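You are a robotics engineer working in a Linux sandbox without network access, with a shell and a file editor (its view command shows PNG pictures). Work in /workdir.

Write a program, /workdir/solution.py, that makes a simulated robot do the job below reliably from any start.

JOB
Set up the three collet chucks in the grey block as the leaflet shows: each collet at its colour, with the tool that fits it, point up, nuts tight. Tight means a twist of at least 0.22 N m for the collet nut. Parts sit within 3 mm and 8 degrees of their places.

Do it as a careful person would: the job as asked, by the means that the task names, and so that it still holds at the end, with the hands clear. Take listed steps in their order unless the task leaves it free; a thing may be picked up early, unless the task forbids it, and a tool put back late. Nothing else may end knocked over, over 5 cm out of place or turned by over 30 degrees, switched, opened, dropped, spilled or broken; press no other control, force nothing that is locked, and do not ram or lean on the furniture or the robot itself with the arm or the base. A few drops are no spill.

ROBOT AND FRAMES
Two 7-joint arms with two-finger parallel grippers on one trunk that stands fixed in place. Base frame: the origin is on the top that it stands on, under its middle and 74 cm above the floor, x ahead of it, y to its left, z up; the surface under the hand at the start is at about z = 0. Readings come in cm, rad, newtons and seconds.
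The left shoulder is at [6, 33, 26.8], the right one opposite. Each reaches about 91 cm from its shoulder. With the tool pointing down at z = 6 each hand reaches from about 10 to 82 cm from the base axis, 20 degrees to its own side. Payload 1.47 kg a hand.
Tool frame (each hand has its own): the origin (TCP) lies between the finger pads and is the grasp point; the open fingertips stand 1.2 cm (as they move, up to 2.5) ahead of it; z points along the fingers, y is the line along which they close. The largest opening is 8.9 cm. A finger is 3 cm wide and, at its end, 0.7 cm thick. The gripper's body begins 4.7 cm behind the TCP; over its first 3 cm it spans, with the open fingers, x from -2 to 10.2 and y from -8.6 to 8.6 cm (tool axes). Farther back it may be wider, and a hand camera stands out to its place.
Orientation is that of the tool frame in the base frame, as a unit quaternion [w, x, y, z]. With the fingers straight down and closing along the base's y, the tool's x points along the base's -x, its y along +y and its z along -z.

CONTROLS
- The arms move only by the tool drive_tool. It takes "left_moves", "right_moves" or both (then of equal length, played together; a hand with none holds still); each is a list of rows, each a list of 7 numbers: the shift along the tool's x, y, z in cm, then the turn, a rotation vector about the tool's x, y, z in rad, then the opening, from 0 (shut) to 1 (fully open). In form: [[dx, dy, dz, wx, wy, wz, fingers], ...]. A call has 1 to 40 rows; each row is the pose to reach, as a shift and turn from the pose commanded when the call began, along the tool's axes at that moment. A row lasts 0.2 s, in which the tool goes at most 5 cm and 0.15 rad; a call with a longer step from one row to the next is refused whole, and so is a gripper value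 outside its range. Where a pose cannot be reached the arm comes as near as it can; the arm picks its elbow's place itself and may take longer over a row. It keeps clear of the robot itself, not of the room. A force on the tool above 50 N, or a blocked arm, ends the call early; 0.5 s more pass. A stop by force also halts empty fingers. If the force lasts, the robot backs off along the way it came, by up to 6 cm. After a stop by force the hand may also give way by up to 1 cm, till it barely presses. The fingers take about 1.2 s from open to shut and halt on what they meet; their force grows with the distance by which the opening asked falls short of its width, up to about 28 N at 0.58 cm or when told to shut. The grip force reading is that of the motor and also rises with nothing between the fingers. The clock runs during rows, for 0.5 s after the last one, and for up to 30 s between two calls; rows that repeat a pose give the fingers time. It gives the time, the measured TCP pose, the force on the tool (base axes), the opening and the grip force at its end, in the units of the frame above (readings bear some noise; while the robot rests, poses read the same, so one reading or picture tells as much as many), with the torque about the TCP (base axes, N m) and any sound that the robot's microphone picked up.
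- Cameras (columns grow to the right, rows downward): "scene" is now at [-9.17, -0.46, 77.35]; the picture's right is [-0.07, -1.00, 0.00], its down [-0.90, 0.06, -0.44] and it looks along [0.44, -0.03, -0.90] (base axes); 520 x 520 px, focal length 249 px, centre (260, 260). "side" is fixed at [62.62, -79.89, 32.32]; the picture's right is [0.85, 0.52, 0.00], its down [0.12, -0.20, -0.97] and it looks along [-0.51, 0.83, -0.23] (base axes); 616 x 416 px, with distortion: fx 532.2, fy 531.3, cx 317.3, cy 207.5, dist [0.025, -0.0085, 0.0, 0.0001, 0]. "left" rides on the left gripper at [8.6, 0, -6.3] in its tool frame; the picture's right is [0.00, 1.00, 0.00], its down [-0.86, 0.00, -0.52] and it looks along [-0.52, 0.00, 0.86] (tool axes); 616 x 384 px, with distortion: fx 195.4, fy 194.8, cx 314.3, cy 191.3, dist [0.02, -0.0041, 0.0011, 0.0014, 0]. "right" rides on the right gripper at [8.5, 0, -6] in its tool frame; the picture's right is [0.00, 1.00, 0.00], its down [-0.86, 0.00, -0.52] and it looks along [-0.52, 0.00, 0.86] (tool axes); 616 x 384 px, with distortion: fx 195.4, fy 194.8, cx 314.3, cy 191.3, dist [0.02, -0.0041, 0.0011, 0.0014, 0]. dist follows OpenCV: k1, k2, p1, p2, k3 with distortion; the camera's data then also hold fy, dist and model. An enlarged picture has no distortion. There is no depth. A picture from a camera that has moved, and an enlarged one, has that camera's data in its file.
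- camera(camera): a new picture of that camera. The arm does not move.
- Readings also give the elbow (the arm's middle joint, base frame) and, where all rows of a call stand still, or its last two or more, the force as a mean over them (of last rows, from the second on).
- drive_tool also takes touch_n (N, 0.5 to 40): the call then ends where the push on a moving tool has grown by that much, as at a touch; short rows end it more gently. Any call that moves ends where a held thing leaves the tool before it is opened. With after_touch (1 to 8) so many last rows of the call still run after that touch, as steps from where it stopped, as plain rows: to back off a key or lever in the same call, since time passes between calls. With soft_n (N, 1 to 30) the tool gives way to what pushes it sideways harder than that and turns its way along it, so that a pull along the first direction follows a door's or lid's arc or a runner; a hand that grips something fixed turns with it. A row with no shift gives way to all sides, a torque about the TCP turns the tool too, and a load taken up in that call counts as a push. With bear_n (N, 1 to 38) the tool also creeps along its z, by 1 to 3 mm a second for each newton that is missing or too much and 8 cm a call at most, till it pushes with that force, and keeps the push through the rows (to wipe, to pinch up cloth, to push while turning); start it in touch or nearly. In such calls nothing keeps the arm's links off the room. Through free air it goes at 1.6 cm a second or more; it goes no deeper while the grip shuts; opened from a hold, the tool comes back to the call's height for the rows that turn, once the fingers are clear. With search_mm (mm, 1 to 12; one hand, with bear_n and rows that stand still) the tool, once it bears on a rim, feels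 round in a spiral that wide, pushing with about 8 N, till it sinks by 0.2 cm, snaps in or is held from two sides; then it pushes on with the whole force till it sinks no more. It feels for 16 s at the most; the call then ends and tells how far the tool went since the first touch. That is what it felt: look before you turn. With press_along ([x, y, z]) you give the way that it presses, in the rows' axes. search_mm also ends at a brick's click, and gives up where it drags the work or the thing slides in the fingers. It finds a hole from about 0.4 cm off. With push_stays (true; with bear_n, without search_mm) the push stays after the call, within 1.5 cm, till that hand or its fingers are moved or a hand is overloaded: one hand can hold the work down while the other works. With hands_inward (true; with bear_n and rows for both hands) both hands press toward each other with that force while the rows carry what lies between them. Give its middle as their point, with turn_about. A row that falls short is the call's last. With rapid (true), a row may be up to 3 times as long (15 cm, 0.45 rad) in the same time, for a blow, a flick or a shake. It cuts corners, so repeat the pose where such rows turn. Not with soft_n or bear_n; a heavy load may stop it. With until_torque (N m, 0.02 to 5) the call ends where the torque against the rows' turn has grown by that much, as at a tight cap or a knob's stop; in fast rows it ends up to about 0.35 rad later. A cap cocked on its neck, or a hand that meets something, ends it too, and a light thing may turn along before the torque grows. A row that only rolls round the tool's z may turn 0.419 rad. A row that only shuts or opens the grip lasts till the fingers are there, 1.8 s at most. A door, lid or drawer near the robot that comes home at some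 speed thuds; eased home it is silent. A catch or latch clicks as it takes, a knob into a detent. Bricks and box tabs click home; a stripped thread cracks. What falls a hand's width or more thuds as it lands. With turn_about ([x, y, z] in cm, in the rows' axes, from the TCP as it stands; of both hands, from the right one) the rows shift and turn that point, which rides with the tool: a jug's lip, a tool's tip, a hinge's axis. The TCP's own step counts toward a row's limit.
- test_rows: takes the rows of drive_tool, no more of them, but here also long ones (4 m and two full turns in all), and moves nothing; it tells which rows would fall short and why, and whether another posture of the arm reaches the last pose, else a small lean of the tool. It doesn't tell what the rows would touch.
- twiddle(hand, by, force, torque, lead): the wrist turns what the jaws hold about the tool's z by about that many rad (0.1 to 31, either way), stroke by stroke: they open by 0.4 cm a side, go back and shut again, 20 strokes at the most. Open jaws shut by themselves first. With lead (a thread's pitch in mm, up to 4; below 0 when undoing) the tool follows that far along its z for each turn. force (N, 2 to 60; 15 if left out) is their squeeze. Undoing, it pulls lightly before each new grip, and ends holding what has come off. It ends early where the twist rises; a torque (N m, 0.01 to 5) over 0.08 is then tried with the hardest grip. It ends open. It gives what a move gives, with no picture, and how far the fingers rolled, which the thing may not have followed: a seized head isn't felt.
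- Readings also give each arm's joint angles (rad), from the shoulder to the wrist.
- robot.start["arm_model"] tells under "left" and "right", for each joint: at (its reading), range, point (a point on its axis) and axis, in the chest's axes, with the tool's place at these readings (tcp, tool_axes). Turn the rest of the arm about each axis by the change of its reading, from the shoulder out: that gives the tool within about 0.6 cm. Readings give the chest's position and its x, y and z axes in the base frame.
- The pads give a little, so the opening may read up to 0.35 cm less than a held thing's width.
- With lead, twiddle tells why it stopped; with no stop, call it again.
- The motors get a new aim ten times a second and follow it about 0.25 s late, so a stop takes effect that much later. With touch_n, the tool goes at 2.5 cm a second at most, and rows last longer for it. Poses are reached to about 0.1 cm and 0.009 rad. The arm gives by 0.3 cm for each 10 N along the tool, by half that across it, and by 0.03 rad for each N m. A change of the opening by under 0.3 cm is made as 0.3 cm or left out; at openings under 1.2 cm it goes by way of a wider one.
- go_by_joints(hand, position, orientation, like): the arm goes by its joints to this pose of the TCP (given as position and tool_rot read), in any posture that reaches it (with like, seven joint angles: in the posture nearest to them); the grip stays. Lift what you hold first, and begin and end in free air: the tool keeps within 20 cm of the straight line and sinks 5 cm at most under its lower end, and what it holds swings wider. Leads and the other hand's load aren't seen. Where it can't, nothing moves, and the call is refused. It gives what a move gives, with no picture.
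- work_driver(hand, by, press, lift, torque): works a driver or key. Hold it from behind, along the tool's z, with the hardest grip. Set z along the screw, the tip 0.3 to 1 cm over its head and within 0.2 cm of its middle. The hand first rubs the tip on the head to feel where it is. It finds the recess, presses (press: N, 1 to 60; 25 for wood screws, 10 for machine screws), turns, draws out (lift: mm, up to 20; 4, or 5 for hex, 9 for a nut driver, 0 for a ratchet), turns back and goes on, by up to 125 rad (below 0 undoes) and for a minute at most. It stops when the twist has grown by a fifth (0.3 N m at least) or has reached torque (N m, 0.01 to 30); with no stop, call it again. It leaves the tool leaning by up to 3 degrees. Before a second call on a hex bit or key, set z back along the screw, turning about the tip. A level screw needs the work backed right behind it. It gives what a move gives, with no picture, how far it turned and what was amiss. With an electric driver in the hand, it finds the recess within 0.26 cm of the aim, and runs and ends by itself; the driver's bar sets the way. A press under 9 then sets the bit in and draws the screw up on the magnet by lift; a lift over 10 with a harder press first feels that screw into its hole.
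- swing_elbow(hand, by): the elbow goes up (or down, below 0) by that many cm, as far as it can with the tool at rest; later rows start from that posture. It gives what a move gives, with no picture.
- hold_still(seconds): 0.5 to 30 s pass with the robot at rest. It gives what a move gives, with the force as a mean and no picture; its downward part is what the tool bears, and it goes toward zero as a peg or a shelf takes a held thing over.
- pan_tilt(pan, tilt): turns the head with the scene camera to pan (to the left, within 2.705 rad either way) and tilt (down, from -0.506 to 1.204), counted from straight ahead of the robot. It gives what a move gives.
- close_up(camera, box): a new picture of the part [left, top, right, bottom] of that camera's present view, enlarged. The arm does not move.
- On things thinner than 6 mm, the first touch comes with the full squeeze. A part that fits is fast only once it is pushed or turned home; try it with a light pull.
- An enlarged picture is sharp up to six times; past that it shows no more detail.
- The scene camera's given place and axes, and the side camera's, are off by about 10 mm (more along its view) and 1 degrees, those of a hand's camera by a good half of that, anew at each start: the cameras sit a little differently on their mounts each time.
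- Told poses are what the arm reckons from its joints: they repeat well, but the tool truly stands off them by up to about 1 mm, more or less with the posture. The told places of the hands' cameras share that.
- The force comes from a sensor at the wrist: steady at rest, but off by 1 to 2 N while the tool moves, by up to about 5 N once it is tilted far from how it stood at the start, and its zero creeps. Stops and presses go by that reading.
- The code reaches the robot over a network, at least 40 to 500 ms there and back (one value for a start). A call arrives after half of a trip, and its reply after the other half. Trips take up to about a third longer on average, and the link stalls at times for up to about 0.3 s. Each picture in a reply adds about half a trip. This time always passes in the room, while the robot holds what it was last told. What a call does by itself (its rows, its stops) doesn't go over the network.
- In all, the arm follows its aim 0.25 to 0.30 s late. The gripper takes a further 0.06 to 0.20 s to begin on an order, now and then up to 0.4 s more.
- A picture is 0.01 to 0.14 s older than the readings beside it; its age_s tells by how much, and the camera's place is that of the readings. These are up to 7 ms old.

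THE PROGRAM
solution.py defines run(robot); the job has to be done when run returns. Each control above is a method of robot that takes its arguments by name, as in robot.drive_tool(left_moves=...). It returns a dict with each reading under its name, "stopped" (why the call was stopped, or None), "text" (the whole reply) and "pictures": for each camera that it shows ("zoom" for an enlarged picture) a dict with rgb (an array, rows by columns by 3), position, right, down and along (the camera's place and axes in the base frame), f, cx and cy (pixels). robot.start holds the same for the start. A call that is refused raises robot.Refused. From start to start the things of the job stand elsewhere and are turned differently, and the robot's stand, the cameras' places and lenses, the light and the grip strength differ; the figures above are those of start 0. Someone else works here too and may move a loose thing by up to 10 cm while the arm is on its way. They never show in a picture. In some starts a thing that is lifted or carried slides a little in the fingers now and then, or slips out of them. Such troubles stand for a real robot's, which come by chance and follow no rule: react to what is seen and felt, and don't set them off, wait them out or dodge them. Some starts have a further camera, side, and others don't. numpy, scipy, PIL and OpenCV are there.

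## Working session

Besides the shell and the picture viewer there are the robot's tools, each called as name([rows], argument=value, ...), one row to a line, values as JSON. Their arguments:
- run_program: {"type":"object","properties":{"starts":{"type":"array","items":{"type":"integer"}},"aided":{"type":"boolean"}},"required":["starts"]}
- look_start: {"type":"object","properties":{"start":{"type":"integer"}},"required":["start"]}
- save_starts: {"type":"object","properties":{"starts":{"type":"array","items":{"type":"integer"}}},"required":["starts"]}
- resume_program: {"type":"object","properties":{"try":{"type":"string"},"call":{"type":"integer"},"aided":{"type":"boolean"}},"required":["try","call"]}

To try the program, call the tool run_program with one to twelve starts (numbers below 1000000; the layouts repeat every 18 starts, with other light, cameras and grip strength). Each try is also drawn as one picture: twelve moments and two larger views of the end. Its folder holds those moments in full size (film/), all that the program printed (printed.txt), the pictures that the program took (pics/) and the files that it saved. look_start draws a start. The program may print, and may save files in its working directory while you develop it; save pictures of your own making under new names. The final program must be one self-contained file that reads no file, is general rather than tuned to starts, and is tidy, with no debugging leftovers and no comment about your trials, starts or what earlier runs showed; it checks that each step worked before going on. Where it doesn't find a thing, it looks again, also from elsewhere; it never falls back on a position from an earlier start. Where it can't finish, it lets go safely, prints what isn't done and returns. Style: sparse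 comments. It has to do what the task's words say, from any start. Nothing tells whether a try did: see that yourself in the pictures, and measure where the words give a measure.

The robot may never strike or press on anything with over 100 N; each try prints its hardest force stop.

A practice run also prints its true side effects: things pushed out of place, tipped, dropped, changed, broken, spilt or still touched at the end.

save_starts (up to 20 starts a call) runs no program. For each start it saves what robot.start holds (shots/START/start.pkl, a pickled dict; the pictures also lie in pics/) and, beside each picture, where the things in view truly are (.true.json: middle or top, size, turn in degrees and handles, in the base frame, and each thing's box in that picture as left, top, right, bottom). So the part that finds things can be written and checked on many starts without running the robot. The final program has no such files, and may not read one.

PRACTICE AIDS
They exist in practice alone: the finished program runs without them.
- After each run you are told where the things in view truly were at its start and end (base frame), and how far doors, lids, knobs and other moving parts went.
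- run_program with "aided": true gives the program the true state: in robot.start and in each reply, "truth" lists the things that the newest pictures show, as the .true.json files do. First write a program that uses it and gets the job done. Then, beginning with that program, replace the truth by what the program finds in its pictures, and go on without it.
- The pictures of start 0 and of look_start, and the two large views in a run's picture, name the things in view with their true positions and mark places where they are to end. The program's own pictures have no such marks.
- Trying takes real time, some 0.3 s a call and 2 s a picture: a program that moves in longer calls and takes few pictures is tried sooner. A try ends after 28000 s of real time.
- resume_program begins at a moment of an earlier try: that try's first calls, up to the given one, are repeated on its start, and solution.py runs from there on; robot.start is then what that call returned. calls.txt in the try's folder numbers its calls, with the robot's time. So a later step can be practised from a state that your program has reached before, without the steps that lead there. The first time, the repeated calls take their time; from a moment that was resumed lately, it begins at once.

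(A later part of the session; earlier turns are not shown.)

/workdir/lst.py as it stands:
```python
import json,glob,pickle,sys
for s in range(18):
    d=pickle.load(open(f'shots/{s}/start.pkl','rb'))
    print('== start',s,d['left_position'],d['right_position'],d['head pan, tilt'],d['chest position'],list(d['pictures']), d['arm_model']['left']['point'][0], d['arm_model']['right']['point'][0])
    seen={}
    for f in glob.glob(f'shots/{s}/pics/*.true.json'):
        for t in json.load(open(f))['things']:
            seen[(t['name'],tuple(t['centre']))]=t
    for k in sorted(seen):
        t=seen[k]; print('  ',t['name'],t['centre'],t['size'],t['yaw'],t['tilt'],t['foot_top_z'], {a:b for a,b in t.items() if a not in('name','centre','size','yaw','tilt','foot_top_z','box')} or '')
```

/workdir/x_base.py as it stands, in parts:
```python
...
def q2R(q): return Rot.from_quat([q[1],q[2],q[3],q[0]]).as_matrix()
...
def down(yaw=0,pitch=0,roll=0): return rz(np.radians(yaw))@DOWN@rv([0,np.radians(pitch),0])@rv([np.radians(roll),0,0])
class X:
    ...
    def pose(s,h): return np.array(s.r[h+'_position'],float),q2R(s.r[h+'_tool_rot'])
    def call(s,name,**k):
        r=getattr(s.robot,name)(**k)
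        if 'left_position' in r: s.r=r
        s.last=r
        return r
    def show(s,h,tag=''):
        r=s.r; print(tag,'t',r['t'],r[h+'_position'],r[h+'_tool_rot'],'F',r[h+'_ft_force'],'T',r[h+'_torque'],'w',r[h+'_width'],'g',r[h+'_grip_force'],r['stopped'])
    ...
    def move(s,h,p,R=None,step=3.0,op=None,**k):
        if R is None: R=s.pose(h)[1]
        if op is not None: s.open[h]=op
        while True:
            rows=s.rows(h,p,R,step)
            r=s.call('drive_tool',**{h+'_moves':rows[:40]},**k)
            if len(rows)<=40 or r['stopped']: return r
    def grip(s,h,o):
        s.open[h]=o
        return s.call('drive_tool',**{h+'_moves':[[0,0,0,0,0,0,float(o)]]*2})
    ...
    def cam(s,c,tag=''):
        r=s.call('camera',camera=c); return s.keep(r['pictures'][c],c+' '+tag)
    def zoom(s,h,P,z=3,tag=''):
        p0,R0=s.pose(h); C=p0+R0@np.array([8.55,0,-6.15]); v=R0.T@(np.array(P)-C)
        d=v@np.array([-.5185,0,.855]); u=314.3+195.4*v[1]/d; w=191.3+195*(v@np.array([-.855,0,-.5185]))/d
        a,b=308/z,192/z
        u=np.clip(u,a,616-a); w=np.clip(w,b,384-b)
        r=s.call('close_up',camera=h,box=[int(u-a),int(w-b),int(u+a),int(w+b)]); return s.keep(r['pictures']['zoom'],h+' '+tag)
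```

run_program(starts=[0], aided=true)

```text
start 0: the program ran to its end; ended at 36 s after 38 calls; force stops 0; side effects: none; picture: runs/003_start0/film.png
truly, at the start (base frame, cm): collet chuck middle [14.3, 20.5, 4.8], turned -136.0 degrees; red collet middle [25.8, -27.0, 1.7], turned 135.0 degrees; gold drill middle [45.8, -33.1, 4.9], turned -95.0 degrees; collet chuck middle [22.0, 19.7, 4.8], turned 158.0 degrees; blue collet middle [19.3, -36.3, 1.7], turned 56.0 degrees; silver reamer middle [45.4, -37.9, 4.9], turned -95.0 degrees; collet chuck middle [20.7, 10.9, 2.2], turned 33.0 degrees; yellow collet middle [7.5, -14.3, 1.7], turned 96.0 degrees; black tap middle [46.2, -28.4, 4.9], turned -95.0 degrees; collet nut middle [17.9, -19.4, 1.0], turned 176.0 degrees; collet nut middle [37.6, -26.4, 1.0], turned 49.0 degrees; collet nut middle [28.3, -34.3, 1.0], turned -47.0 degrees; collet chuck leaflet middle [53.6, 1.2, 13.3], turned -106.0 degrees; chuck carrier block middle [30.5, 24.0, 2.7], turned -90.0 degrees; drill block middle [45.8, -33.1, 1.5], turned -95.0 degrees
truly, at the end (base frame, cm): collet chuck middle [14.3, 20.5, 4.8], turned -136.0 degrees; red collet middle [25.8, -27.0, 1.7], turned 135.0 degrees; gold drill middle [45.8, -33.1, 4.9], turned -95.0 degrees; collet chuck middle [22.0, 19.7, 4.8], turned 158.0 degrees; blue collet middle [19.3, -36.3, 1.7], turned 56.0 degrees; silver reamer middle [45.4, -37.9, 4.9], turned -95.0 degrees; collet chuck middle [20.7, 10.9, 2.2], turned 33.0 degrees; yellow collet middle [7.5, -14.3, 1.7], turned 96.0 degrees; black tap middle [46.2, -28.4, 4.9], turned -95.0 degrees; collet nut middle [17.9, -19.4, 1.0], turned 176.0 degrees; collet nut middle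 [37.6, -26.4, 1.0], turned 49.0 degrees; collet nut middle [28.3, -34.3, 1.0], turned -47.0 degrees; drill block middle [45.8, -33.1, 1.5], turned -95.0 degrees; chuck carrier block middle [30.5, 24.0, 2.7], turned -90.0 degrees; collet chuck leaflet middle [53.6, 1.2, 13.3], turned -106.0 degrees
nd 0.0 rad; no clear posture reaches the last pose from here)
right [16, -33, 3] ['stopped', 'text', 'right hand would fall short', 'truth', 'pictures'] right hand would fall short: row 1 (row 1: joint 2, 7 at its end (1 is at the shoulder); short by 22.0 cm and 1.414 rad; no clear posture reaches the last pose from here; it does with the tool turned by [-0.367, 0.367, 0.0] rad about the base axes)
right [20, -33, 3] ['stopped', 'text', 'right hand would fall short', 'truth', 'pictures'] right hand would fall short: row 1 (row 1: the arm would meet the robot's body; short by 7.3 cm and 0.0 rad; no clear posture reaches the last pose from here; it does with the tool turned by [-0.367, 0.367, 0.0] rad about the base axes)
right [24, -33, 3] ['stopped', 'text', 'right hand would fall short', 'truth', 'pictures'] right hand would fall short: row 1 (row 1: the arm would meet the robot's body; short by 1.0 cm and 0.0 rad; no clear posture reaches the last pose from here; it does with the tool turned by [-0.192, 0.192, 0.0] rad about the base axes)
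right [28, -33, 3] ['stopped', 'text', 'every row is in reach', 'truth', 'pictures'] every row is in reach
left [7.5, -14.3, 3] ['stopped', 'text', 'every row is in reach', 'truth', 'pictures'] every row is in reach
left [7.1, -24.9, 3] ['stopped', 'text', 'left hand would fall short', 'truth', 'pictures'] left hand would fall short: row 1 (row 1: the arm would meet the other arm; short by 4.6 cm and 0.105 rad; no clear posture reaches the last pose from here)
3.0872726440429688
 t 4.4 [29.94, -3.95, 19.94] [0.001, -0.001, 1.0, 0.0] F [-0.3, 0.0, -0.1] T [0.0, -0.03, 0.0] w 8.88 g 0.1 None
 t 5.4 [29.98, -3.99, 19.98] [0.0, -0.001, 1.0, 0.0] F [0.1, 0.6, 0.1] T [-0.06, 0.03, 0.01] w 8.88 g 0.0 None
 t 8.8 [27.07, -4.05, 18.05] [-0.001, -0.499, 0.866, 0.001] F [-0.1, -0.1, 0.1] T [0.02, -0.01, 0.0] w 8.88 g 0.0 None
 t 9.9 [27.0, -4.03, 18.04] [0.003, -0.498, 0.867, -0.001] F [0.0, 0.0, 0.0] T [0.0, 0.0, 0.0] w 8.88 g 0.1 None
 t 14.9 [26.98, -3.96, 17.97] [0.0, 0.502, 0.865, -0.001] F [0.2, 0.0, 0.0] T [-0.01, 0.03, 0.0] w 8.88 g 0.1 None
 t 16.0 [26.99, -3.97, 17.98] [0.0, 0.497, 0.868, -0.001] F [0.0, -0.4, 0.1] T [0.05, 0.0, -0.01] w 8.88 g 0.0 None
 t 19.4 [33.0, -3.98, 15.98] [-0.003, 0.003, 1.0, -0.001] F [-0.2, 0.1, 0.0] T [-0.01, -0.03, 0.0] w 8.88 g 0.2 None
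 t 20.5 [33.0, -4.07, 16.02] [0.003, -0.002, 1.0, -0.001] F [0.0, 0.3, -0.1] T [-0.05, 0.0, -0.01] w 8.88 g 0.0 None
15.08395767211914
24.768715858459473
```

```bash
cd /workdir; ls runs/003_start0 runs/003_start0/*/ | tr '\n' ' '; head -5 runs/003_start0/printed.txt; cat > logmont.py <<'E'
import sys,pickle,glob
from PIL import Image, ImageDraw
def load(run):
    f=glob.glob(f'runs/{run}*/**/log.pkl',recursive=True)[0]; return pickle.load(open(f,'rb'))
def sheet(ims,out,cols=3,scale=1.0,tags=None):
    ims=[Image.fromarray(i) if not isinstance(i,Image.Image) else i for i in ims]
    ims=[im.resize((int(im.width*scale),int(im.height*scale)),Image.LANCZOS) for im in ims]
    w=max(i.width for i in ims);h=max(i.height for i in ims)
    rows=(len(ims)+cols-1)//cols
    W=Image.new('RGB',(w*min(cols,len(ims)),h*rows)); d=ImageDraw.Draw(W)
    for k,im in enumerate(ims):
        W.paste(im,((k%cols)*w,(k//cols)*h)); d.text(((k%cols)*w+3,(k//cols)*h+3),str(tags[k] if tags else k),fill=(255,255,0))
    W.save(out)
if __name__=='__main__':
    L=load(sys.argv[1]); idx=eval(sys.argv[2]) if len(sys.argv)>2 else range(len(L))
    idx=[i for i in idx if i<len(L)]
    sheet([L[i]['pic']['rgb'] for i in idx],'v/a.png',int(sys.argv[3]) if len(sys.argv)>3 else 3,float(sys.argv[4]) if len(sys.argv)>4 else 1,[f"{i} {L[i]['tag']}" for i in idx])
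E
python3 logmont.py 003
```

```text
runs/003_start0: calls.txt film film.png log.pkl pics printed.txt solution.py  runs/003_start0/film/: 00_0s.png 01_5s.png 02_5s.png 03_11s.png 04_16s.png 05_16s.png 06_21s.png 07_21s.png 08_26s.png 09_33s.png 10_33s.png 11_36s.png  runs/003_start0/pics/: 000_left.json 000_left.png 000_right.json 000_right.png 000_scene.json 000_scene.png 000_side.json 000_side.png 013_right.json 013_right.png 014_zoom.json 014_zoom.png 017_right.json 017_right.png 018_zoom.json 018_zoom.png 023_right.json 023_right.png 024_zoom.json 024_zoom.png 027_right.json 027_right.png 028_zoom.json 028_zoom.png 032_zoom.json 032_zoom.png 033_zoom.json 033_zoom.png 037_zoom.json 037_zoom.png 040_zoom.json 040_zoom.png 041_zoom.json 041_zoom.png 043_zoom.json 043_zoom.png 044_left.json 044_left.png ['Refused', '__class__', '__delattr__', '__dict__', '__dir__', '__doc__', '__eq__', '__firstlineno__', '__format__', '__ge__', '__getattr__', '__getattribute__', '__getstate__', '__gt__', '__hash__', '__init__', '__init_subclass__', '__le__', '__lt__', '__module__', '__ne__', '__new__', '__reduce__', '__reduce_ex__', '__repr__', '__setattr__', '__sizeof__', '__static_attributes__', '__str__', '__subclasshook__', '__weakref__', '_answer', '_n', 'start']
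right [7.5, -14.3, 3] ['stopped', 'text', 'every row is in reach', 'truth', 'pictures'] every row is in reach
right [7.5, -14.3, 3] ['stopped', 'text', 'every row is in reach', 'truth', 'pictures'] every row is in reach
right [16, -33, 3] ['stopped', 'text', 'right hand would fall short', 'truth', 'pictures'] right hand would fall short: row 1 (row 1: the arm would meet the robot's body; short by 10.9 cm and 0.0 rad; no clear posture reaches the last pose from here)
right [16, -33, 3] ['stopped', 'text', 'right hand would fall short', 'truth', 'pictures'] right hand would fall short: row 1 (row 1: joint 2, 7 at its end (1 is at the shoulder); short by 22.0 cm and 1.414 rad; no clear posture reaches the last pose from here; it does with the tool turned by [-0.367, 0.367, 0.0] rad about the base axes)
```

View /workdir/v/a.png

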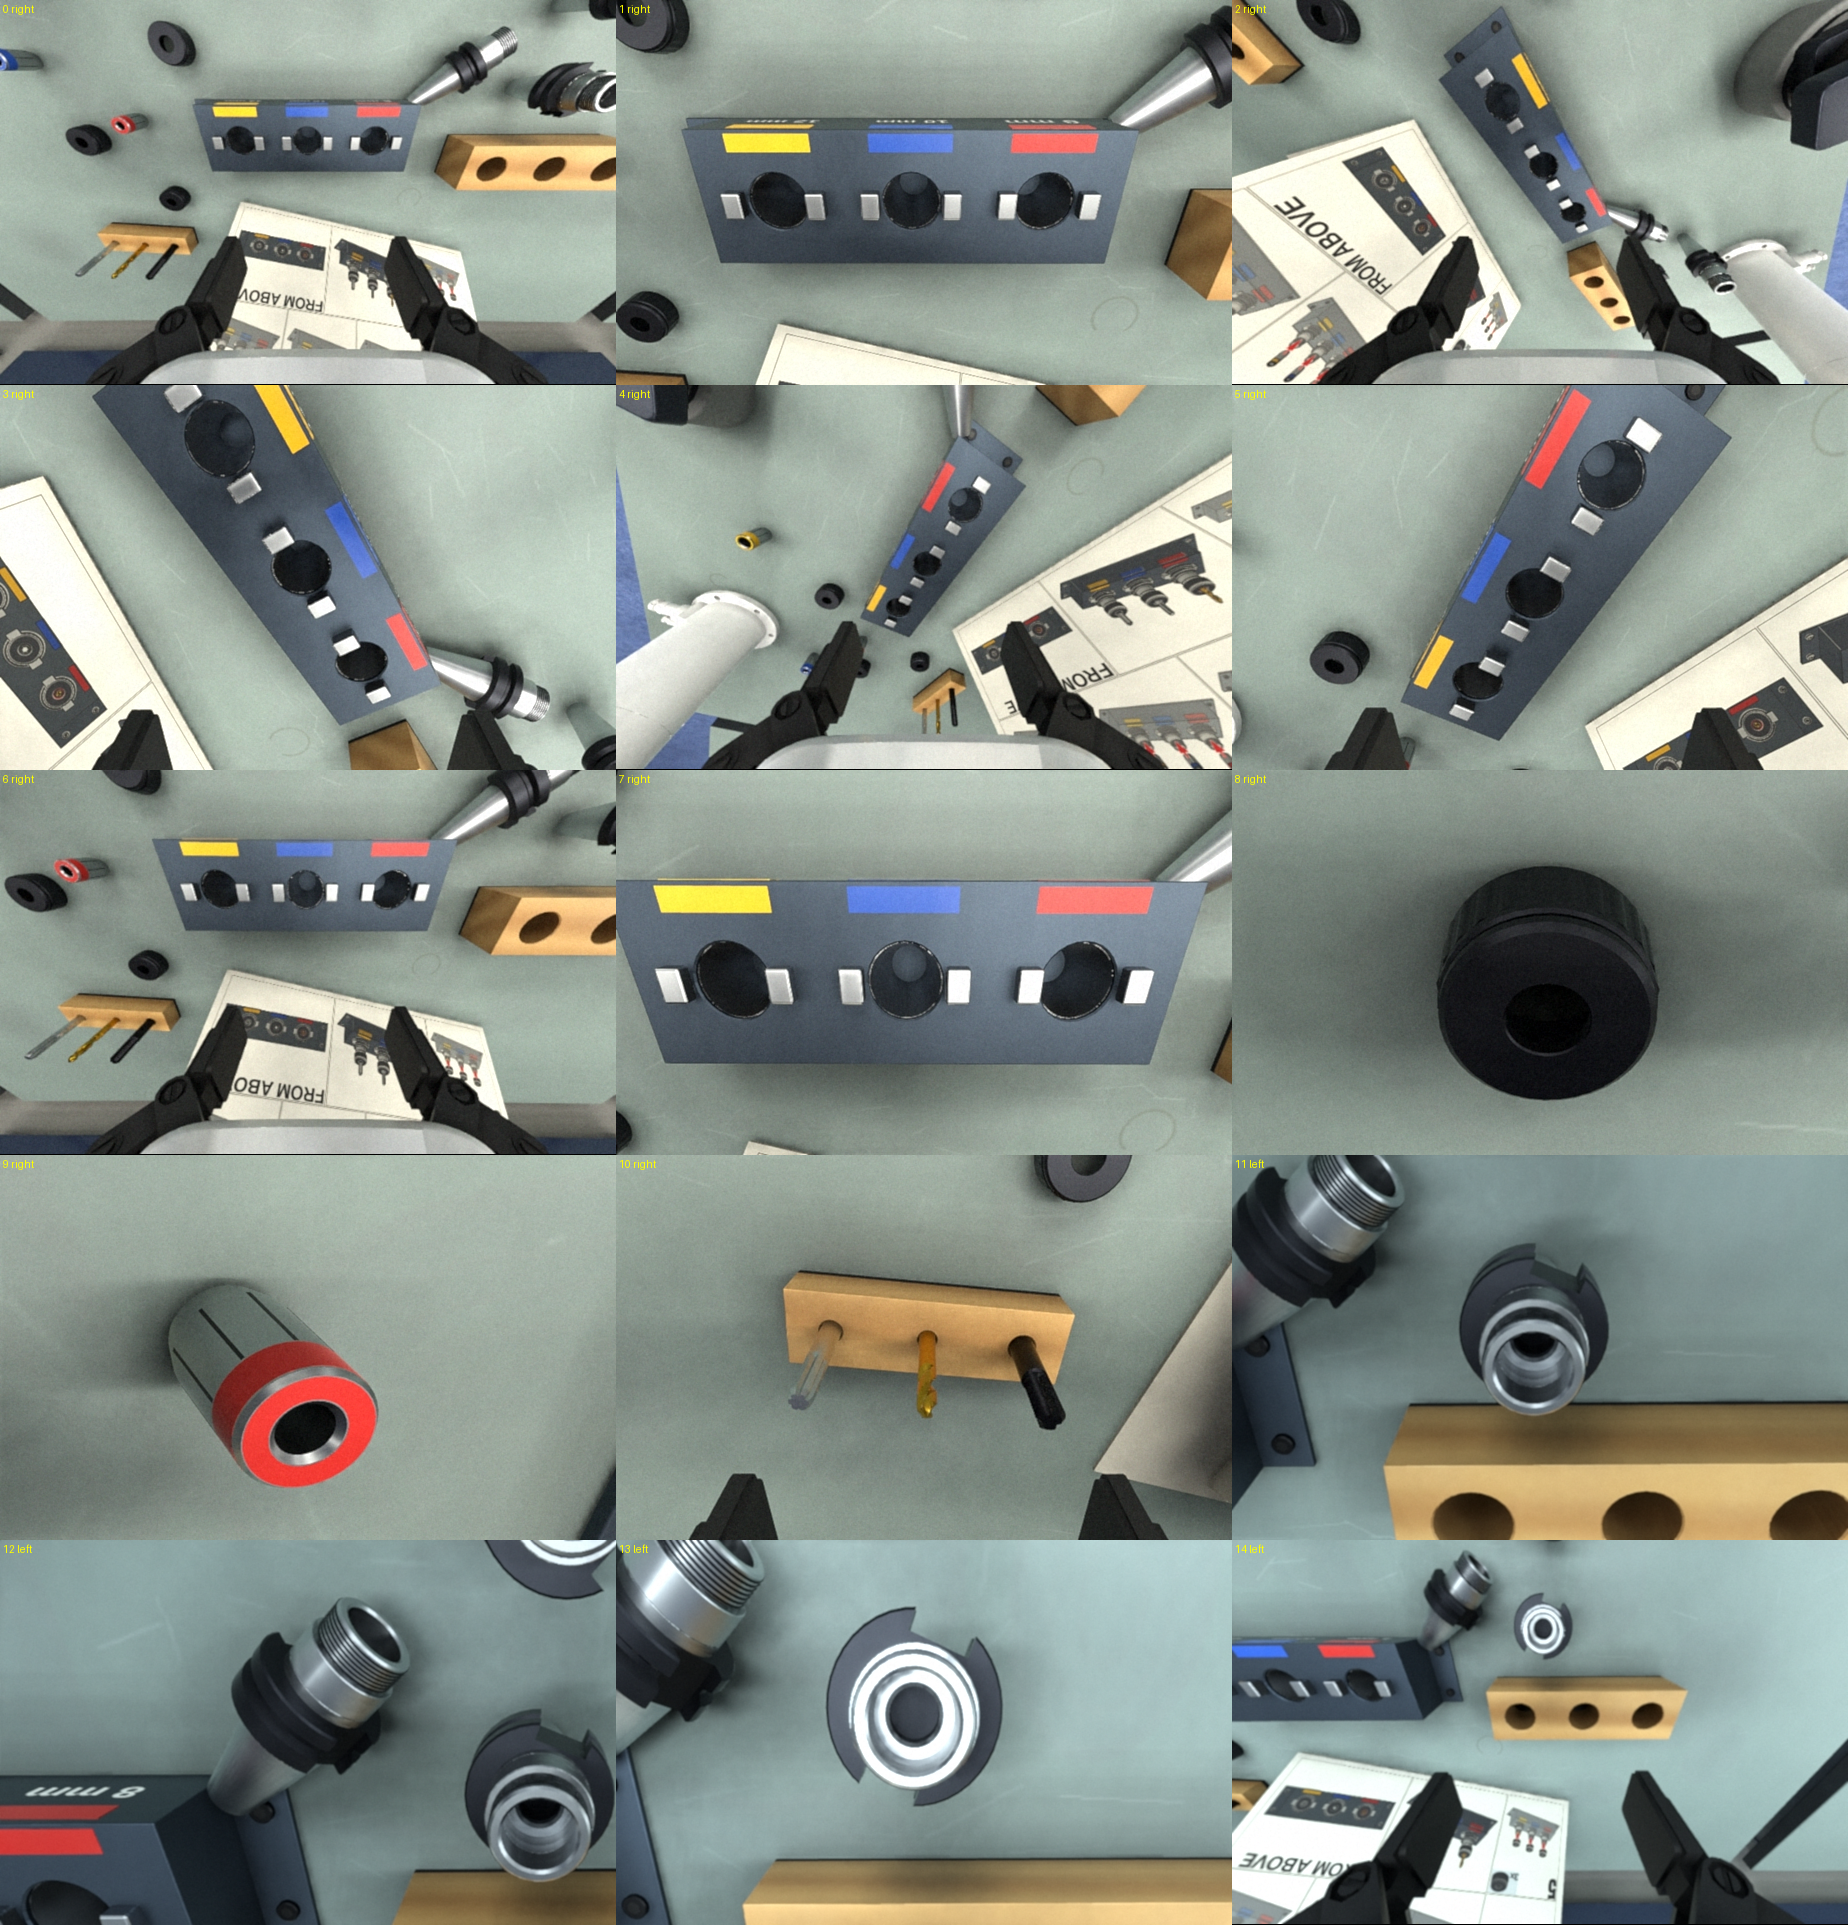

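```bash
cd /workdir
cat > g1.py <<'E'
import numpy as np, cv2
from logmont import *
from x_base import *
from scipy.optimize import least_squares
L=load('003')
for i in (1,3,5,7,0):
    p=L[i]['pic']; print({k:v for k,v in p.items() if k!='rgb'}); r=L[i]['r']
    R=q2R(r['right_tool_rot']); print(R.T@(p['position']-r['right_position']), R.T@p['right'],R.T@p['along'])
def proj(p,P):
    d=P-p['position']; z=d@p['along']; return np.stack([p['cx']+p['f']*(d@p['right'])/z,p['cy']+p['f']*(d@p['down'])/z],-1)
ims=[]
for i in (1,3,5,7):
    p=L[i]['pic']
    ys,xs=np.meshgrid(np.arange(10,-20,-0.033),np.arange(33,21,-0.033))
    uv=proj(p,np.stack([xs,ys,np.full_like(xs,5.6)],-1)).astype('f4')
    ims.append(cv2.remap(p['rgb'],uv[...,0]-.5,uv[...,1]-.5,cv2.INTER_LINEAR))
sheet(ims,'v/a.png',2)
E
python3 g1.py
```

```text
{'position': array([21.54, -4.19, 26.  ]), 'right': array([-0.003,  1.   ,  0.   ]), 'down': array([0.855, 0.002, 0.518]), 'along': array([ 0.518,  0.002, -0.855]), 'f': 393.2, 'cx': 309.5, 'cy': 302.9, 'age_s': 0.03}
[ 8.44  -0.183 -6.02 ] [ 0.001  1.    -0.   ] [-0.518  0.001  0.855]
{'position': array([ 22.69, -11.47,  24.04]), 'right': array([-0.865,  0.503, -0.004]), 'down': array([0.427, 0.739, 0.52 ]), 'along': array([ 0.264,  0.448, -0.854]), 'f': 392.4, 'cx': 307.6, 'cy': 235.0, 'age_s': 0.041}
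[ 8.573 -0.054 -6.036] [ 0.001  1.    -0.001] [-0.517  0.002  0.856]
{'position': array([22.7 ,  3.25, 24.01]), 'right': array([ 0.861,  0.508, -0.001]), 'down': array([ 0.436, -0.737,  0.517]), 'along': array([ 0.262, -0.446, -0.856]), 'f': 392.4, 'cx': 309.5, 'cy': 233.1, 'age_s': 0.043}
[ 8.392 -0.056 -6.038] [ 0.003  1.    -0.001] [-0.516  0.002  0.856]
{'position': array([24.5 , -4.17, 22.03]), 'right': array([-0.004,  1.   , -0.001]), 'down': array([0.853, 0.004, 0.521]), 'along': array([ 0.521,  0.001, -0.853]), 'f': 394.3, 'cx': 307.5, 'cy': 355.1, 'age_s': 0.031}
[ 8.464 -0.078 -6.061] [-0.     1.    -0.001] [-0.516  0.001  0.856]
{'position': array([21.54, -4.19, 26.  ]), 'right': array([-0.003,  1.   ,  0.   ]), 'down': array([0.855, 0.002, 0.518]), 'along': array([ 0.518,  0.002, -0.855]), 'f': 195.4, 'cx': 314.3, 'cy': 191.3, 'fy': 194.8, 'dist': array([ 0.02 , -0.004,  0.001,  0.001,  0.   ]), 'model': 'radial', 'age_s': 0.019}
[ 8.44  -0.183 -6.02 ] [ 0.001  1.    -0.   ] [-0.518  0.001  0.855]
```

View /workdir/v/a.png

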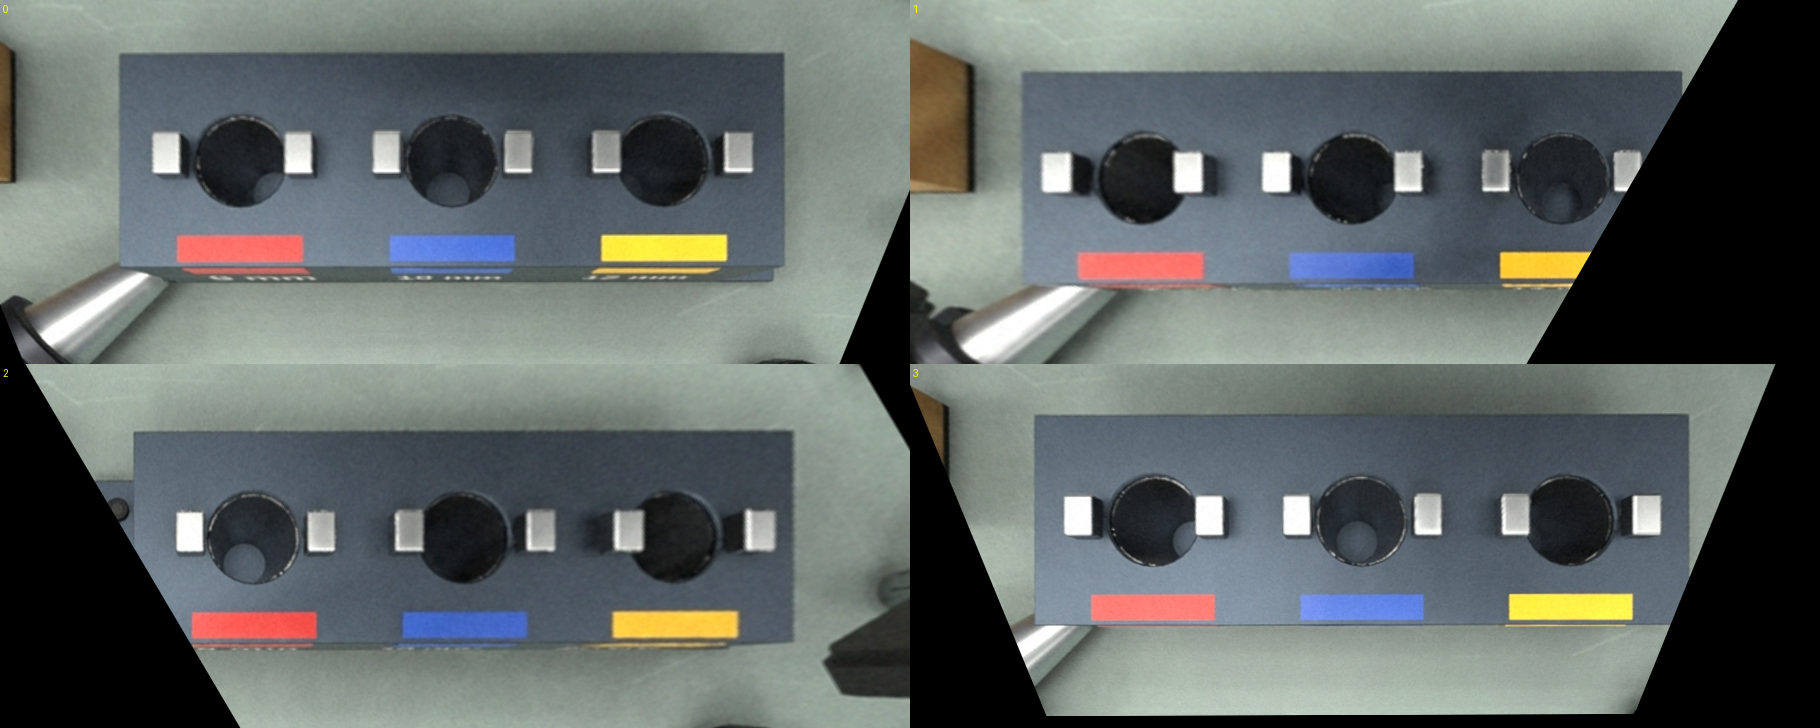

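```bash
cd /workdir; cat x_base.py - > solution.py <<'E'
def run(robot):
    x=X(robot); t0=time.time()
    for p,yaw in [([36,-20,25],0),([33,-24,22],50),([36,-30,22],-40)]:
        x.move('right',p,down(yaw)); x.show('right')
        for k in range(3):
            x.call('hold_still',seconds=0.5); x.show('right')
        r=x.call('camera',camera='right'); pic=r['pictures']['right']; p0,R0=x.pose('right'); print(list(r.keys())); print(R0.T@(pic['position']-p0),R0.T@pic['right'],R0.T@pic['along'])
    x.move('right',[38,-33,25],down(0),op=0.4); x.grip('right',0.4); x.show('right')
    h='right'; out=[]
    p0,R0=x.pose(h)
    for r_ in (8,10.5,13,16,19):
        for pitch in (-30,0,15,30,45,60):
            for yaw in range(-180,180,30):
                R=down(yaw,pitch); p=np.array([6+r_,-33,3.2])
                d=R0.T@(p-p0); w=Rot.from_matrix(R0.T@R).as_rotvec()
                t=robot.test_rows(**{h+'_moves':[[*map(float,d),*map(float,w),0.4]]})['text']
                out.append((r_,pitch,yaw,t))
    pickle.dump(out,open('reach.pkl','wb'))
    print(time.time()-t0)
E
```

```text
(no output)
```

run_program(starts=[0], aided=true)

```text
start 0: the program ran to its end; ended at 121 s after 377 calls; force stops 0; side effects: none; picture: runs/004_start0/film.png
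truly, at the start (base frame, cm): collet chuck middle [14.3, 20.5, 4.8], turned -136.0 degrees; red collet middle [25.8, -27.0, 1.7], turned 135.0 degrees; gold drill middle [45.8, -33.1, 4.9], turned -95.0 degrees; collet chuck middle [22.0, 19.7, 4.8], turned 158.0 degrees; blue collet middle [19.3, -36.3, 1.7], turned 56.0 degrees; silver reamer middle [45.4, -37.9, 4.9], turned -95.0 degrees; collet chuck middle [20.7, 10.9, 2.2], turned 33.0 degrees; yellow collet middle [7.5, -14.3, 1.7], turned 96.0 degrees; black tap middle [46.2, -28.4, 4.9], turned -95.0 degrees; collet nut middle [17.9, -19.4, 1.0], turned 176.0 degrees; collet nut middle [37.6, -26.4, 1.0], turned 49.0 degrees; collet nut middle [28.3, -34.3, 1.0], turned -47.0 degrees; collet chuck leaflet middle [53.6, 1.2, 13.3], turned -106.0 degrees; chuck carrier block middle [30.5, 24.0, 2.7], turned -90.0 degrees; drill block middle [45.8, -33.1, 1.5], turned -95.0 degrees
truly, at the end (base frame, cm): collet chuck middle [14.3, 20.5, 4.8], turned -136.0 degrees; red collet middle [25.8, -27.0, 1.7], turned 135.0 degrees; gold drill middle [45.8, -33.1, 4.9], turned -95.0 degrees; collet chuck middle [22.0, 19.7, 4.8], turned 158.0 degrees; blue collet middle [19.3, -36.3, 1.7], turned 56.0 degrees; silver reamer middle [45.4, -37.9, 4.9], turned -95.0 degrees; collet chuck middle [20.7, 10.9, 2.2], turned 33.0 degrees; yellow collet middle [7.5, -14.3, 1.7], turned 96.0 degrees; black tap middle [46.2, -28.4, 4.9], turned -95.0 degrees; collet nut middle [17.9, -19.4, 1.0], turned 176.0 degrees; collet nut middle [37.6, -26.4, 1.0], turned 49.0 degrees; collet nut middle [28.3, -34.3, 1.0], turned -47.0 degrees; drill block middle [45.8, -33.1, 1.5], turned -95.0 degrees; chuck carrier block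 middle [30.5, 24.0, 2.7], turned -90.0 degrees; collet chuck leaflet middle [53.6, 1.2, 13.3], turned -106.0 degrees
 t 2.1 [35.94, -20.04, 24.96] [0.001, 0.0, 1.0, 0.002] F [0.1, 0.0, 0.1] T [0.0, 0.01, 0.0] w 8.88 g 0.0 None
 t 3.4 [35.94, -19.99, 24.95] [0.001, -0.001, 1.0, 0.0] F [-0.3, 0.1, 0.1] T [-0.02, -0.05, 0.0] w 8.88 g 0.0 None
 t 4.7 [35.94, -19.99, 24.95] [0.001, -0.001, 1.0, 0.0] F [0.0, 0.2, 0.0] T [-0.02, 0.0, 0.0] w 8.88 g 0.1 None
 t 5.9 [35.94, -19.99, 24.95] [0.001, -0.001, 1.0, 0.0] F [0.1, 0.3, -0.1] T [-0.04, 0.01, 0.0] w 8.88 g 0.0 None
['stopped', 'text', 'taken', 'truth', 'pictures']
[ 8.448 -0.103 -6.047] [0.001 1.    0.   ] [-0.517  0.     0.856]
 t 8.6 [33.0, -24.04, 21.95] [0.0, -0.421, 0.907, -0.001] F [0.4, 0.0, 0.3] T [0.0, 0.06, 0.01] w 8.88 g 0.0 None
 t 9.9 [32.99, -24.03, 22.0] [0.0, -0.422, 0.907, -0.001] F [0.2, -0.2, 0.0] T [0.04, 0.03, 0.01] w 8.88 g 0.1 None
 t 11.1 [32.99, -24.03, 22.0] [0.0, -0.422, 0.907, -0.001] F [-0.1, 0.0, 0.3] T [0.01, -0.01, 0.01] w 8.88 g 0.1 None
 t 12.4 [32.99, -24.03, 22.0] [0.0, -0.422, 0.907, -0.001] F [0.0, 0.0, 0.0] T [0.01, 0.0, 0.02] w 8.88 g 0.1 None
['stopped', 'text', 'taken', 'truth', 'pictures']
[ 8.556 -0.087 -6.013] [ 0.001  1.    -0.   ] [-0.518  0.001  0.855]
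 t 16.2 [36.02, -29.96, 22.01] [-0.003, 0.345, 0.939, 0.0] F [-0.4, 0.2, 0.0] T [-0.04, -0.06, 0.0] w 8.88 g 0.1 None
 t 17.5 [36.02, -29.96, 22.02] [-0.003, 0.343, 0.939, 0.0] F [-0.1, 0.0, 0.2] T [-0.01, -0.02, 0.0] w 8.88 g 0.0 None
 t 18.8 [36.02, -29.96, 22.01] [-0.003, 0.343, 0.939, 0.0] F [-0.2, 0.2, 0.1] T [-0.03, -0.03, 0.0] w 8.88 g 0.0 None
 t 20.1 [36.02, -29.96, 22.02] [-0.003, 0.343, 0.939, 0.0] F [-0.1, 0.2, -0.1] T [-0.04, -0.01, 0.0] w 8.88 g 0.1 None
['stopped', 'text', 'taken', 'truth', 'pictures']
[ 8.388 -0.11  -5.983] [ 0.003  1.    -0.001] [-0.518  0.002  0.855]
 t 23.7 [38.04, -32.99, 25.05] [0.0, 0.0, 1.0, 0.0] F [0.2, 0.2, -0.2] T [-0.02, 0.02, -0.01] w 3.6 g 0.1 None
115.9869749546051
```

```bash
cd /workdir; cat > g2.py <<'E'
import pickle,re,collections
o=pickle.load(open('runs/004_start0/reach.pkl','rb'))
def code(t):
    if 'every row is in reach' in t: return 'Y'
    if 'no clear posture' in t: return '.'
    return 'p'
print(collections.Counter(re.sub(r'-?[\d.]+','#',t) for *_,t in o).most_common(12))
print('yaw -180..150')
for r in (8,10.5,13,16,19):
    print('r',r,' | '.join(f"{p}: "+''.join(code(t) for a,b,c,t in o if a==r and b==p) for p in (-30,0,15,30,45,60)))
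print([x for x in o if code(x[3])=='p'][:3])
E
python3 g2.py
```

```text
[('every row is in reach', 90), ('right hand would fall short: row # (row #: joint #, # at its end (# is at the shoulder); short by # cm and # rad; no clear posture reaches the last pose from here)', 78), ("right hand would fall short: row # (row #: the arm would meet the robot's body; short by # cm and # rad; no clear posture reaches the last pose from here)", 75), ('right hand would fall short: row # (row #: joint #, # at its end (# is at the shoulder); short by # cm and # rad; another posture of the arm reaches the last pose)', 36), ('right hand would fall short: row # (row #: joint #, # at its end (# is at the shoulder); short by # cm and # rad; no clear posture reaches the last pose from here; it does with the tool turned by [#, #, #] rad about the base axes)', 27), ("right hand would fall short: row # (row #: the arm would meet the robot's body; short by # cm and # rad; no clear posture reaches the last pose from here; it does with the tool turned by [#, #, #] rad about the base axes)", 25), ('right hand would fall short: row # (row #: joint # at its end (# is at the shoulder); short by # cm and # rad; no clear posture reaches the last pose from here; it does with the tool turned by [#, #, #] rad about the base axes)', 10), ('right hand would fall short: row # (row #: joint # at its end (# is at the shoulder); short by # cm and # rad; another posture of the arm reaches the last pose)', 8), ("right hand would fall short: row # (row #: the arm would meet the robot's body; short by # cm and # rad; another posture of the arm reaches the last pose)", 7), ('right hand would fall short: row # (row #: joint #, #, # at its end (# is at the shoulder); short by # cm and # rad; no clear posture reaches the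 last pose from here)', 2), ('right hand would fall short: row # (row #: joint # at its end (# is at the shoulder); short by # cm and # rad; no clear posture reaches the last pose from here)', 2)]
yaw -180..150
r 8 -30: ............ | 0: ............ | 15: ............ | 30: ............ | 45: ............ | 60: ............
r 10.5 -30: Y........... | 0: ............ | 15: ............ | 30: ............ | 45: ......Y..... | 60: ............
r 13 -30: YYY.......pp | 0: pp.........p | 15: ....p...p... | 30: ....YYYYY... | 45: ....YYYYY... | 60: ....YYYYY...
r 16 -30: YYYYp...pppp | 0: pppppp.ppppp | 15: .pppYYYYYppp | 30: ..pYYYYYYpp. | 45: ...YYYYYYY.. | 60: ...YYYYYYY..
r 19 -30: YYYYp...pppp | 0: YYYYYYYYpppp | 15: pppYYYYYYppp | 30: ..pYYYYYYpp. | 45: ..YYYYYYYYp. | 60: ..YYYYYYYYY.
[(13, -30, 120, 'right hand would fall short: row 1 (row 1: joint 2, 7 at its end (1 is at the shoulder); short by 16.8 cm and 1.239 rad; another posture of the arm reaches the last pose)'), (13, -30, 150, 'right hand would fall short: row 1 (row 1: joint 2, 7 at its end (1 is at the shoulder); short by 18.3 cm and 1.658 rad; another posture of the arm reaches the last pose)'), (13, 0, -180, 'right hand would fall short: row 1 (row 1: joint 2, 4 at its end (1 is at the shoulder); short by 4.8 cm and 0.506 rad; another posture of the arm reaches the last pose)')]
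```

```bash
cd /workdir; cat x_base.py - > solution.py <<'E'
def run(robot):
    x=X(robot); t0=time.time()
    B=np.array([27.5,-4.8,5.6])
    def aim(h,P,dist,yaw,pitch,off=0.35):
        R=down(yaw,pitch); v=R@np.array([-np.sin(off),0,np.cos(off)])
        return np.array(P)-v*dist-R@np.array([8.5,0,-6.1]),R
    for yaw,pitch,dist in [(0,0,22),(0,20,18),(0,30,30),(60,10,22),(110,0,24),(-60,10,22),(-20,-15,22)]:
        p,R=aim('right',B,dist,yaw,pitch)
        x.move('right',p,R); x.call('hold_still',seconds=0.5); x.show('right'); x.zoom('right',B,1.7,'blk')
    x.move('right',[36,-10,28],down(0)); x.call('hold_still',seconds=0.5)
    p,R=x.pose('right')
    x.zoom('right',p+R@[0,0,1],1.8,'fing')
    x.zoom('right',p+R@[0,4.5,0.5],6,'fing')
    x.move('left',[36,18,30],down(90,-50)); x.call('hold_still',seconds=0.5); x.show('left')
    x.zoom('left',[36,-10,36],2,'side')
    x.move('right',[36,-10,28],down(90)); x.call('hold_still',seconds=0.5); x.show('right')
    x.zoom('left',[36,-10,36],2,'front')
    x.grip('right',0.3); x.call('hold_still',seconds=0.5); x.show('right')
    x.zoom('left',[36,-10,31],3.5,'front')
    x.cam('left')
    x.move('left',[36,25,30],down(0));
    x.move('left',[30,34,16],down(90,-30)); x.call('hold_still',seconds=0.5); x.show('left')
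    x.zoom('left',[22,19.7,5],3,'chuck')
    x.move('left',[30,34,30],down(0));
    x.move('right',[36,-28,28],down(0),op=1)
    x.move('right',[42,-33,13],down(0,-25)); x.call('hold_still',seconds=0.5); x.zoom('right',[45.8,-33,5],2.2,'tools')
E
```

```text
(no output)
```

run_program(starts=[0], aided=true)

```text
start 0: the program ran to its end; ended at 69 s after 44 calls; force stops 0; side effects: none; picture: runs/005_start0/film.png
truly, at the start (base frame, cm): collet chuck middle [14.3, 20.5, 4.8], turned -136.0 degrees; red collet middle [25.8, -27.0, 1.7], turned 135.0 degrees; gold drill middle [45.8, -33.1, 4.9], turned -95.0 degrees; collet chuck middle [22.0, 19.7, 4.8], turned 158.0 degrees; blue collet middle [19.3, -36.3, 1.7], turned 56.0 degrees; silver reamer middle [45.4, -37.9, 4.9], turned -95.0 degrees; collet chuck middle [20.7, 10.9, 2.2], turned 33.0 degrees; yellow collet middle [7.5, -14.3, 1.7], turned 96.0 degrees; black tap middle [46.2, -28.4, 4.9], turned -95.0 degrees; collet nut middle [17.9, -19.4, 1.0], turned 176.0 degrees; collet nut middle [37.6, -26.4, 1.0], turned 49.0 degrees; collet nut middle [28.3, -34.3, 1.0], turned -47.0 degrees; collet chuck leaflet middle [53.6, 1.2, 13.3], turned -106.0 degrees; chuck carrier block middle [30.5, 24.0, 2.7], turned -90.0 degrees; drill block middle [45.8, -33.1, 1.5], turned -95.0 degrees
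truly, at the end (base frame, cm): collet chuck middle [14.3, 20.5, 4.8], turned -136.0 degrees; red collet middle [25.8, -27.0, 1.7], turned 135.0 degrees; gold drill middle [45.8, -33.1, 4.9], turned -95.0 degrees; collet chuck middle [22.0, 19.7, 4.8], turned 158.0 degrees; blue collet middle [19.3, -36.3, 1.7], turned 56.0 degrees; silver reamer middle [45.4, -37.9, 4.9], turned -95.0 degrees; collet chuck middle [20.7, 10.9, 2.2], turned 33.0 degrees; yellow collet middle [7.5, -14.3, 1.7], turned 96.0 degrees; black tap middle [46.2, -28.4, 4.9], turned -95.0 degrees; collet nut middle [17.9, -19.4, 1.0], turned 176.0 degrees; collet nut middle [37.6, -26.4, 1.0], turned 49.0 degrees; collet nut middle [28.3, -34.3, 1.0], turned -47.0 degrees; drill block middle [45.8, -33.1, 1.5], turned -95.0 degrees; chuck carrier block middle [30.5, 24.0, 2.7], turned -90.0 degrees; collet chuck leaflet middle [53.6, 1.2, 13.3], turned -106.0 degrees
 t 3.2 [28.39, -4.78, 20.15] [0.0, -0.001, 1.0, 0.0] F [0.0, 0.0, 0.1] T [0.01, 0.0, 0.0] w 8.88 g 0.0 None
 t 6.3 [33.46, -4.89, 14.94] [-0.172, 0.002, 0.985, 0.0] F [-0.2, -0.1, -0.2] T [0.01, -0.02, 0.0] w 8.88 g 0.1 None
 t 9.6 [36.96, -4.79, 25.61] [-0.259, -0.001, 0.966, -0.002] F [-0.4, -0.5, -0.2] T [0.07, -0.02, -0.04] w 8.88 g 0.1 None
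 t 15.6 [29.24, -1.69, 19.84] [-0.076, -0.498, 0.863, -0.043] F [0.0, 0.0, -0.1] T [0.0, 0.0, 0.0] w 8.88 g 0.1 None
 t 19.5 [27.41, -4.54, 22.06] [-0.001, 0.818, -0.575, -0.001] F [-0.1, 0.1, 0.1] T [-0.01, -0.02, 0.0] w 8.88 g 0.1 None
 t 26.6 [29.3, -7.83, 19.75] [-0.077, 0.496, 0.864, 0.042] F [-0.1, 0.1, 0.1] T [-0.02, -0.01, 0.01] w 8.88 g 0.0 None
 t 30.6 [24.77, -3.82, 19.88] [0.13, 0.176, 0.976, -0.022] F [0.5, -0.2, 0.3] T [0.03, 0.06, 0.0] w 8.88 g 0.0 None
 t 40.0 [35.97, 18.0, 30.05] [0.298, -0.64, 0.642, 0.297] F [-0.1, 0.0, -0.2] T [0.03, 0.0, -0.01] w 8.88 g 0.0 None
 t 45.1 [36.03, -9.96, 28.07] [-0.001, -0.706, 0.708, 0.004] F [-0.1, -0.2, 0.0] T [0.03, -0.03, 0.0] w 8.88 g 0.0 None
 t 49.0 [36.03, -9.96, 28.06] [-0.001, -0.706, 0.708, 0.004] F [0.1, -0.2, 0.0] T [0.04, 0.0, 0.0] w 2.67 g 0.1 None
 t 58.2 [29.87, 33.87, 16.0] [-0.181, 0.685, -0.682, -0.183] F [0.0, 0.0, -0.2] T [0.01, -0.01, 0.01] w 8.88 g 0.0 None
```

```bash
cd /workdir; python3 logmont.py 005 "range(7,15)" 3 1
```

```text
(no output)
```

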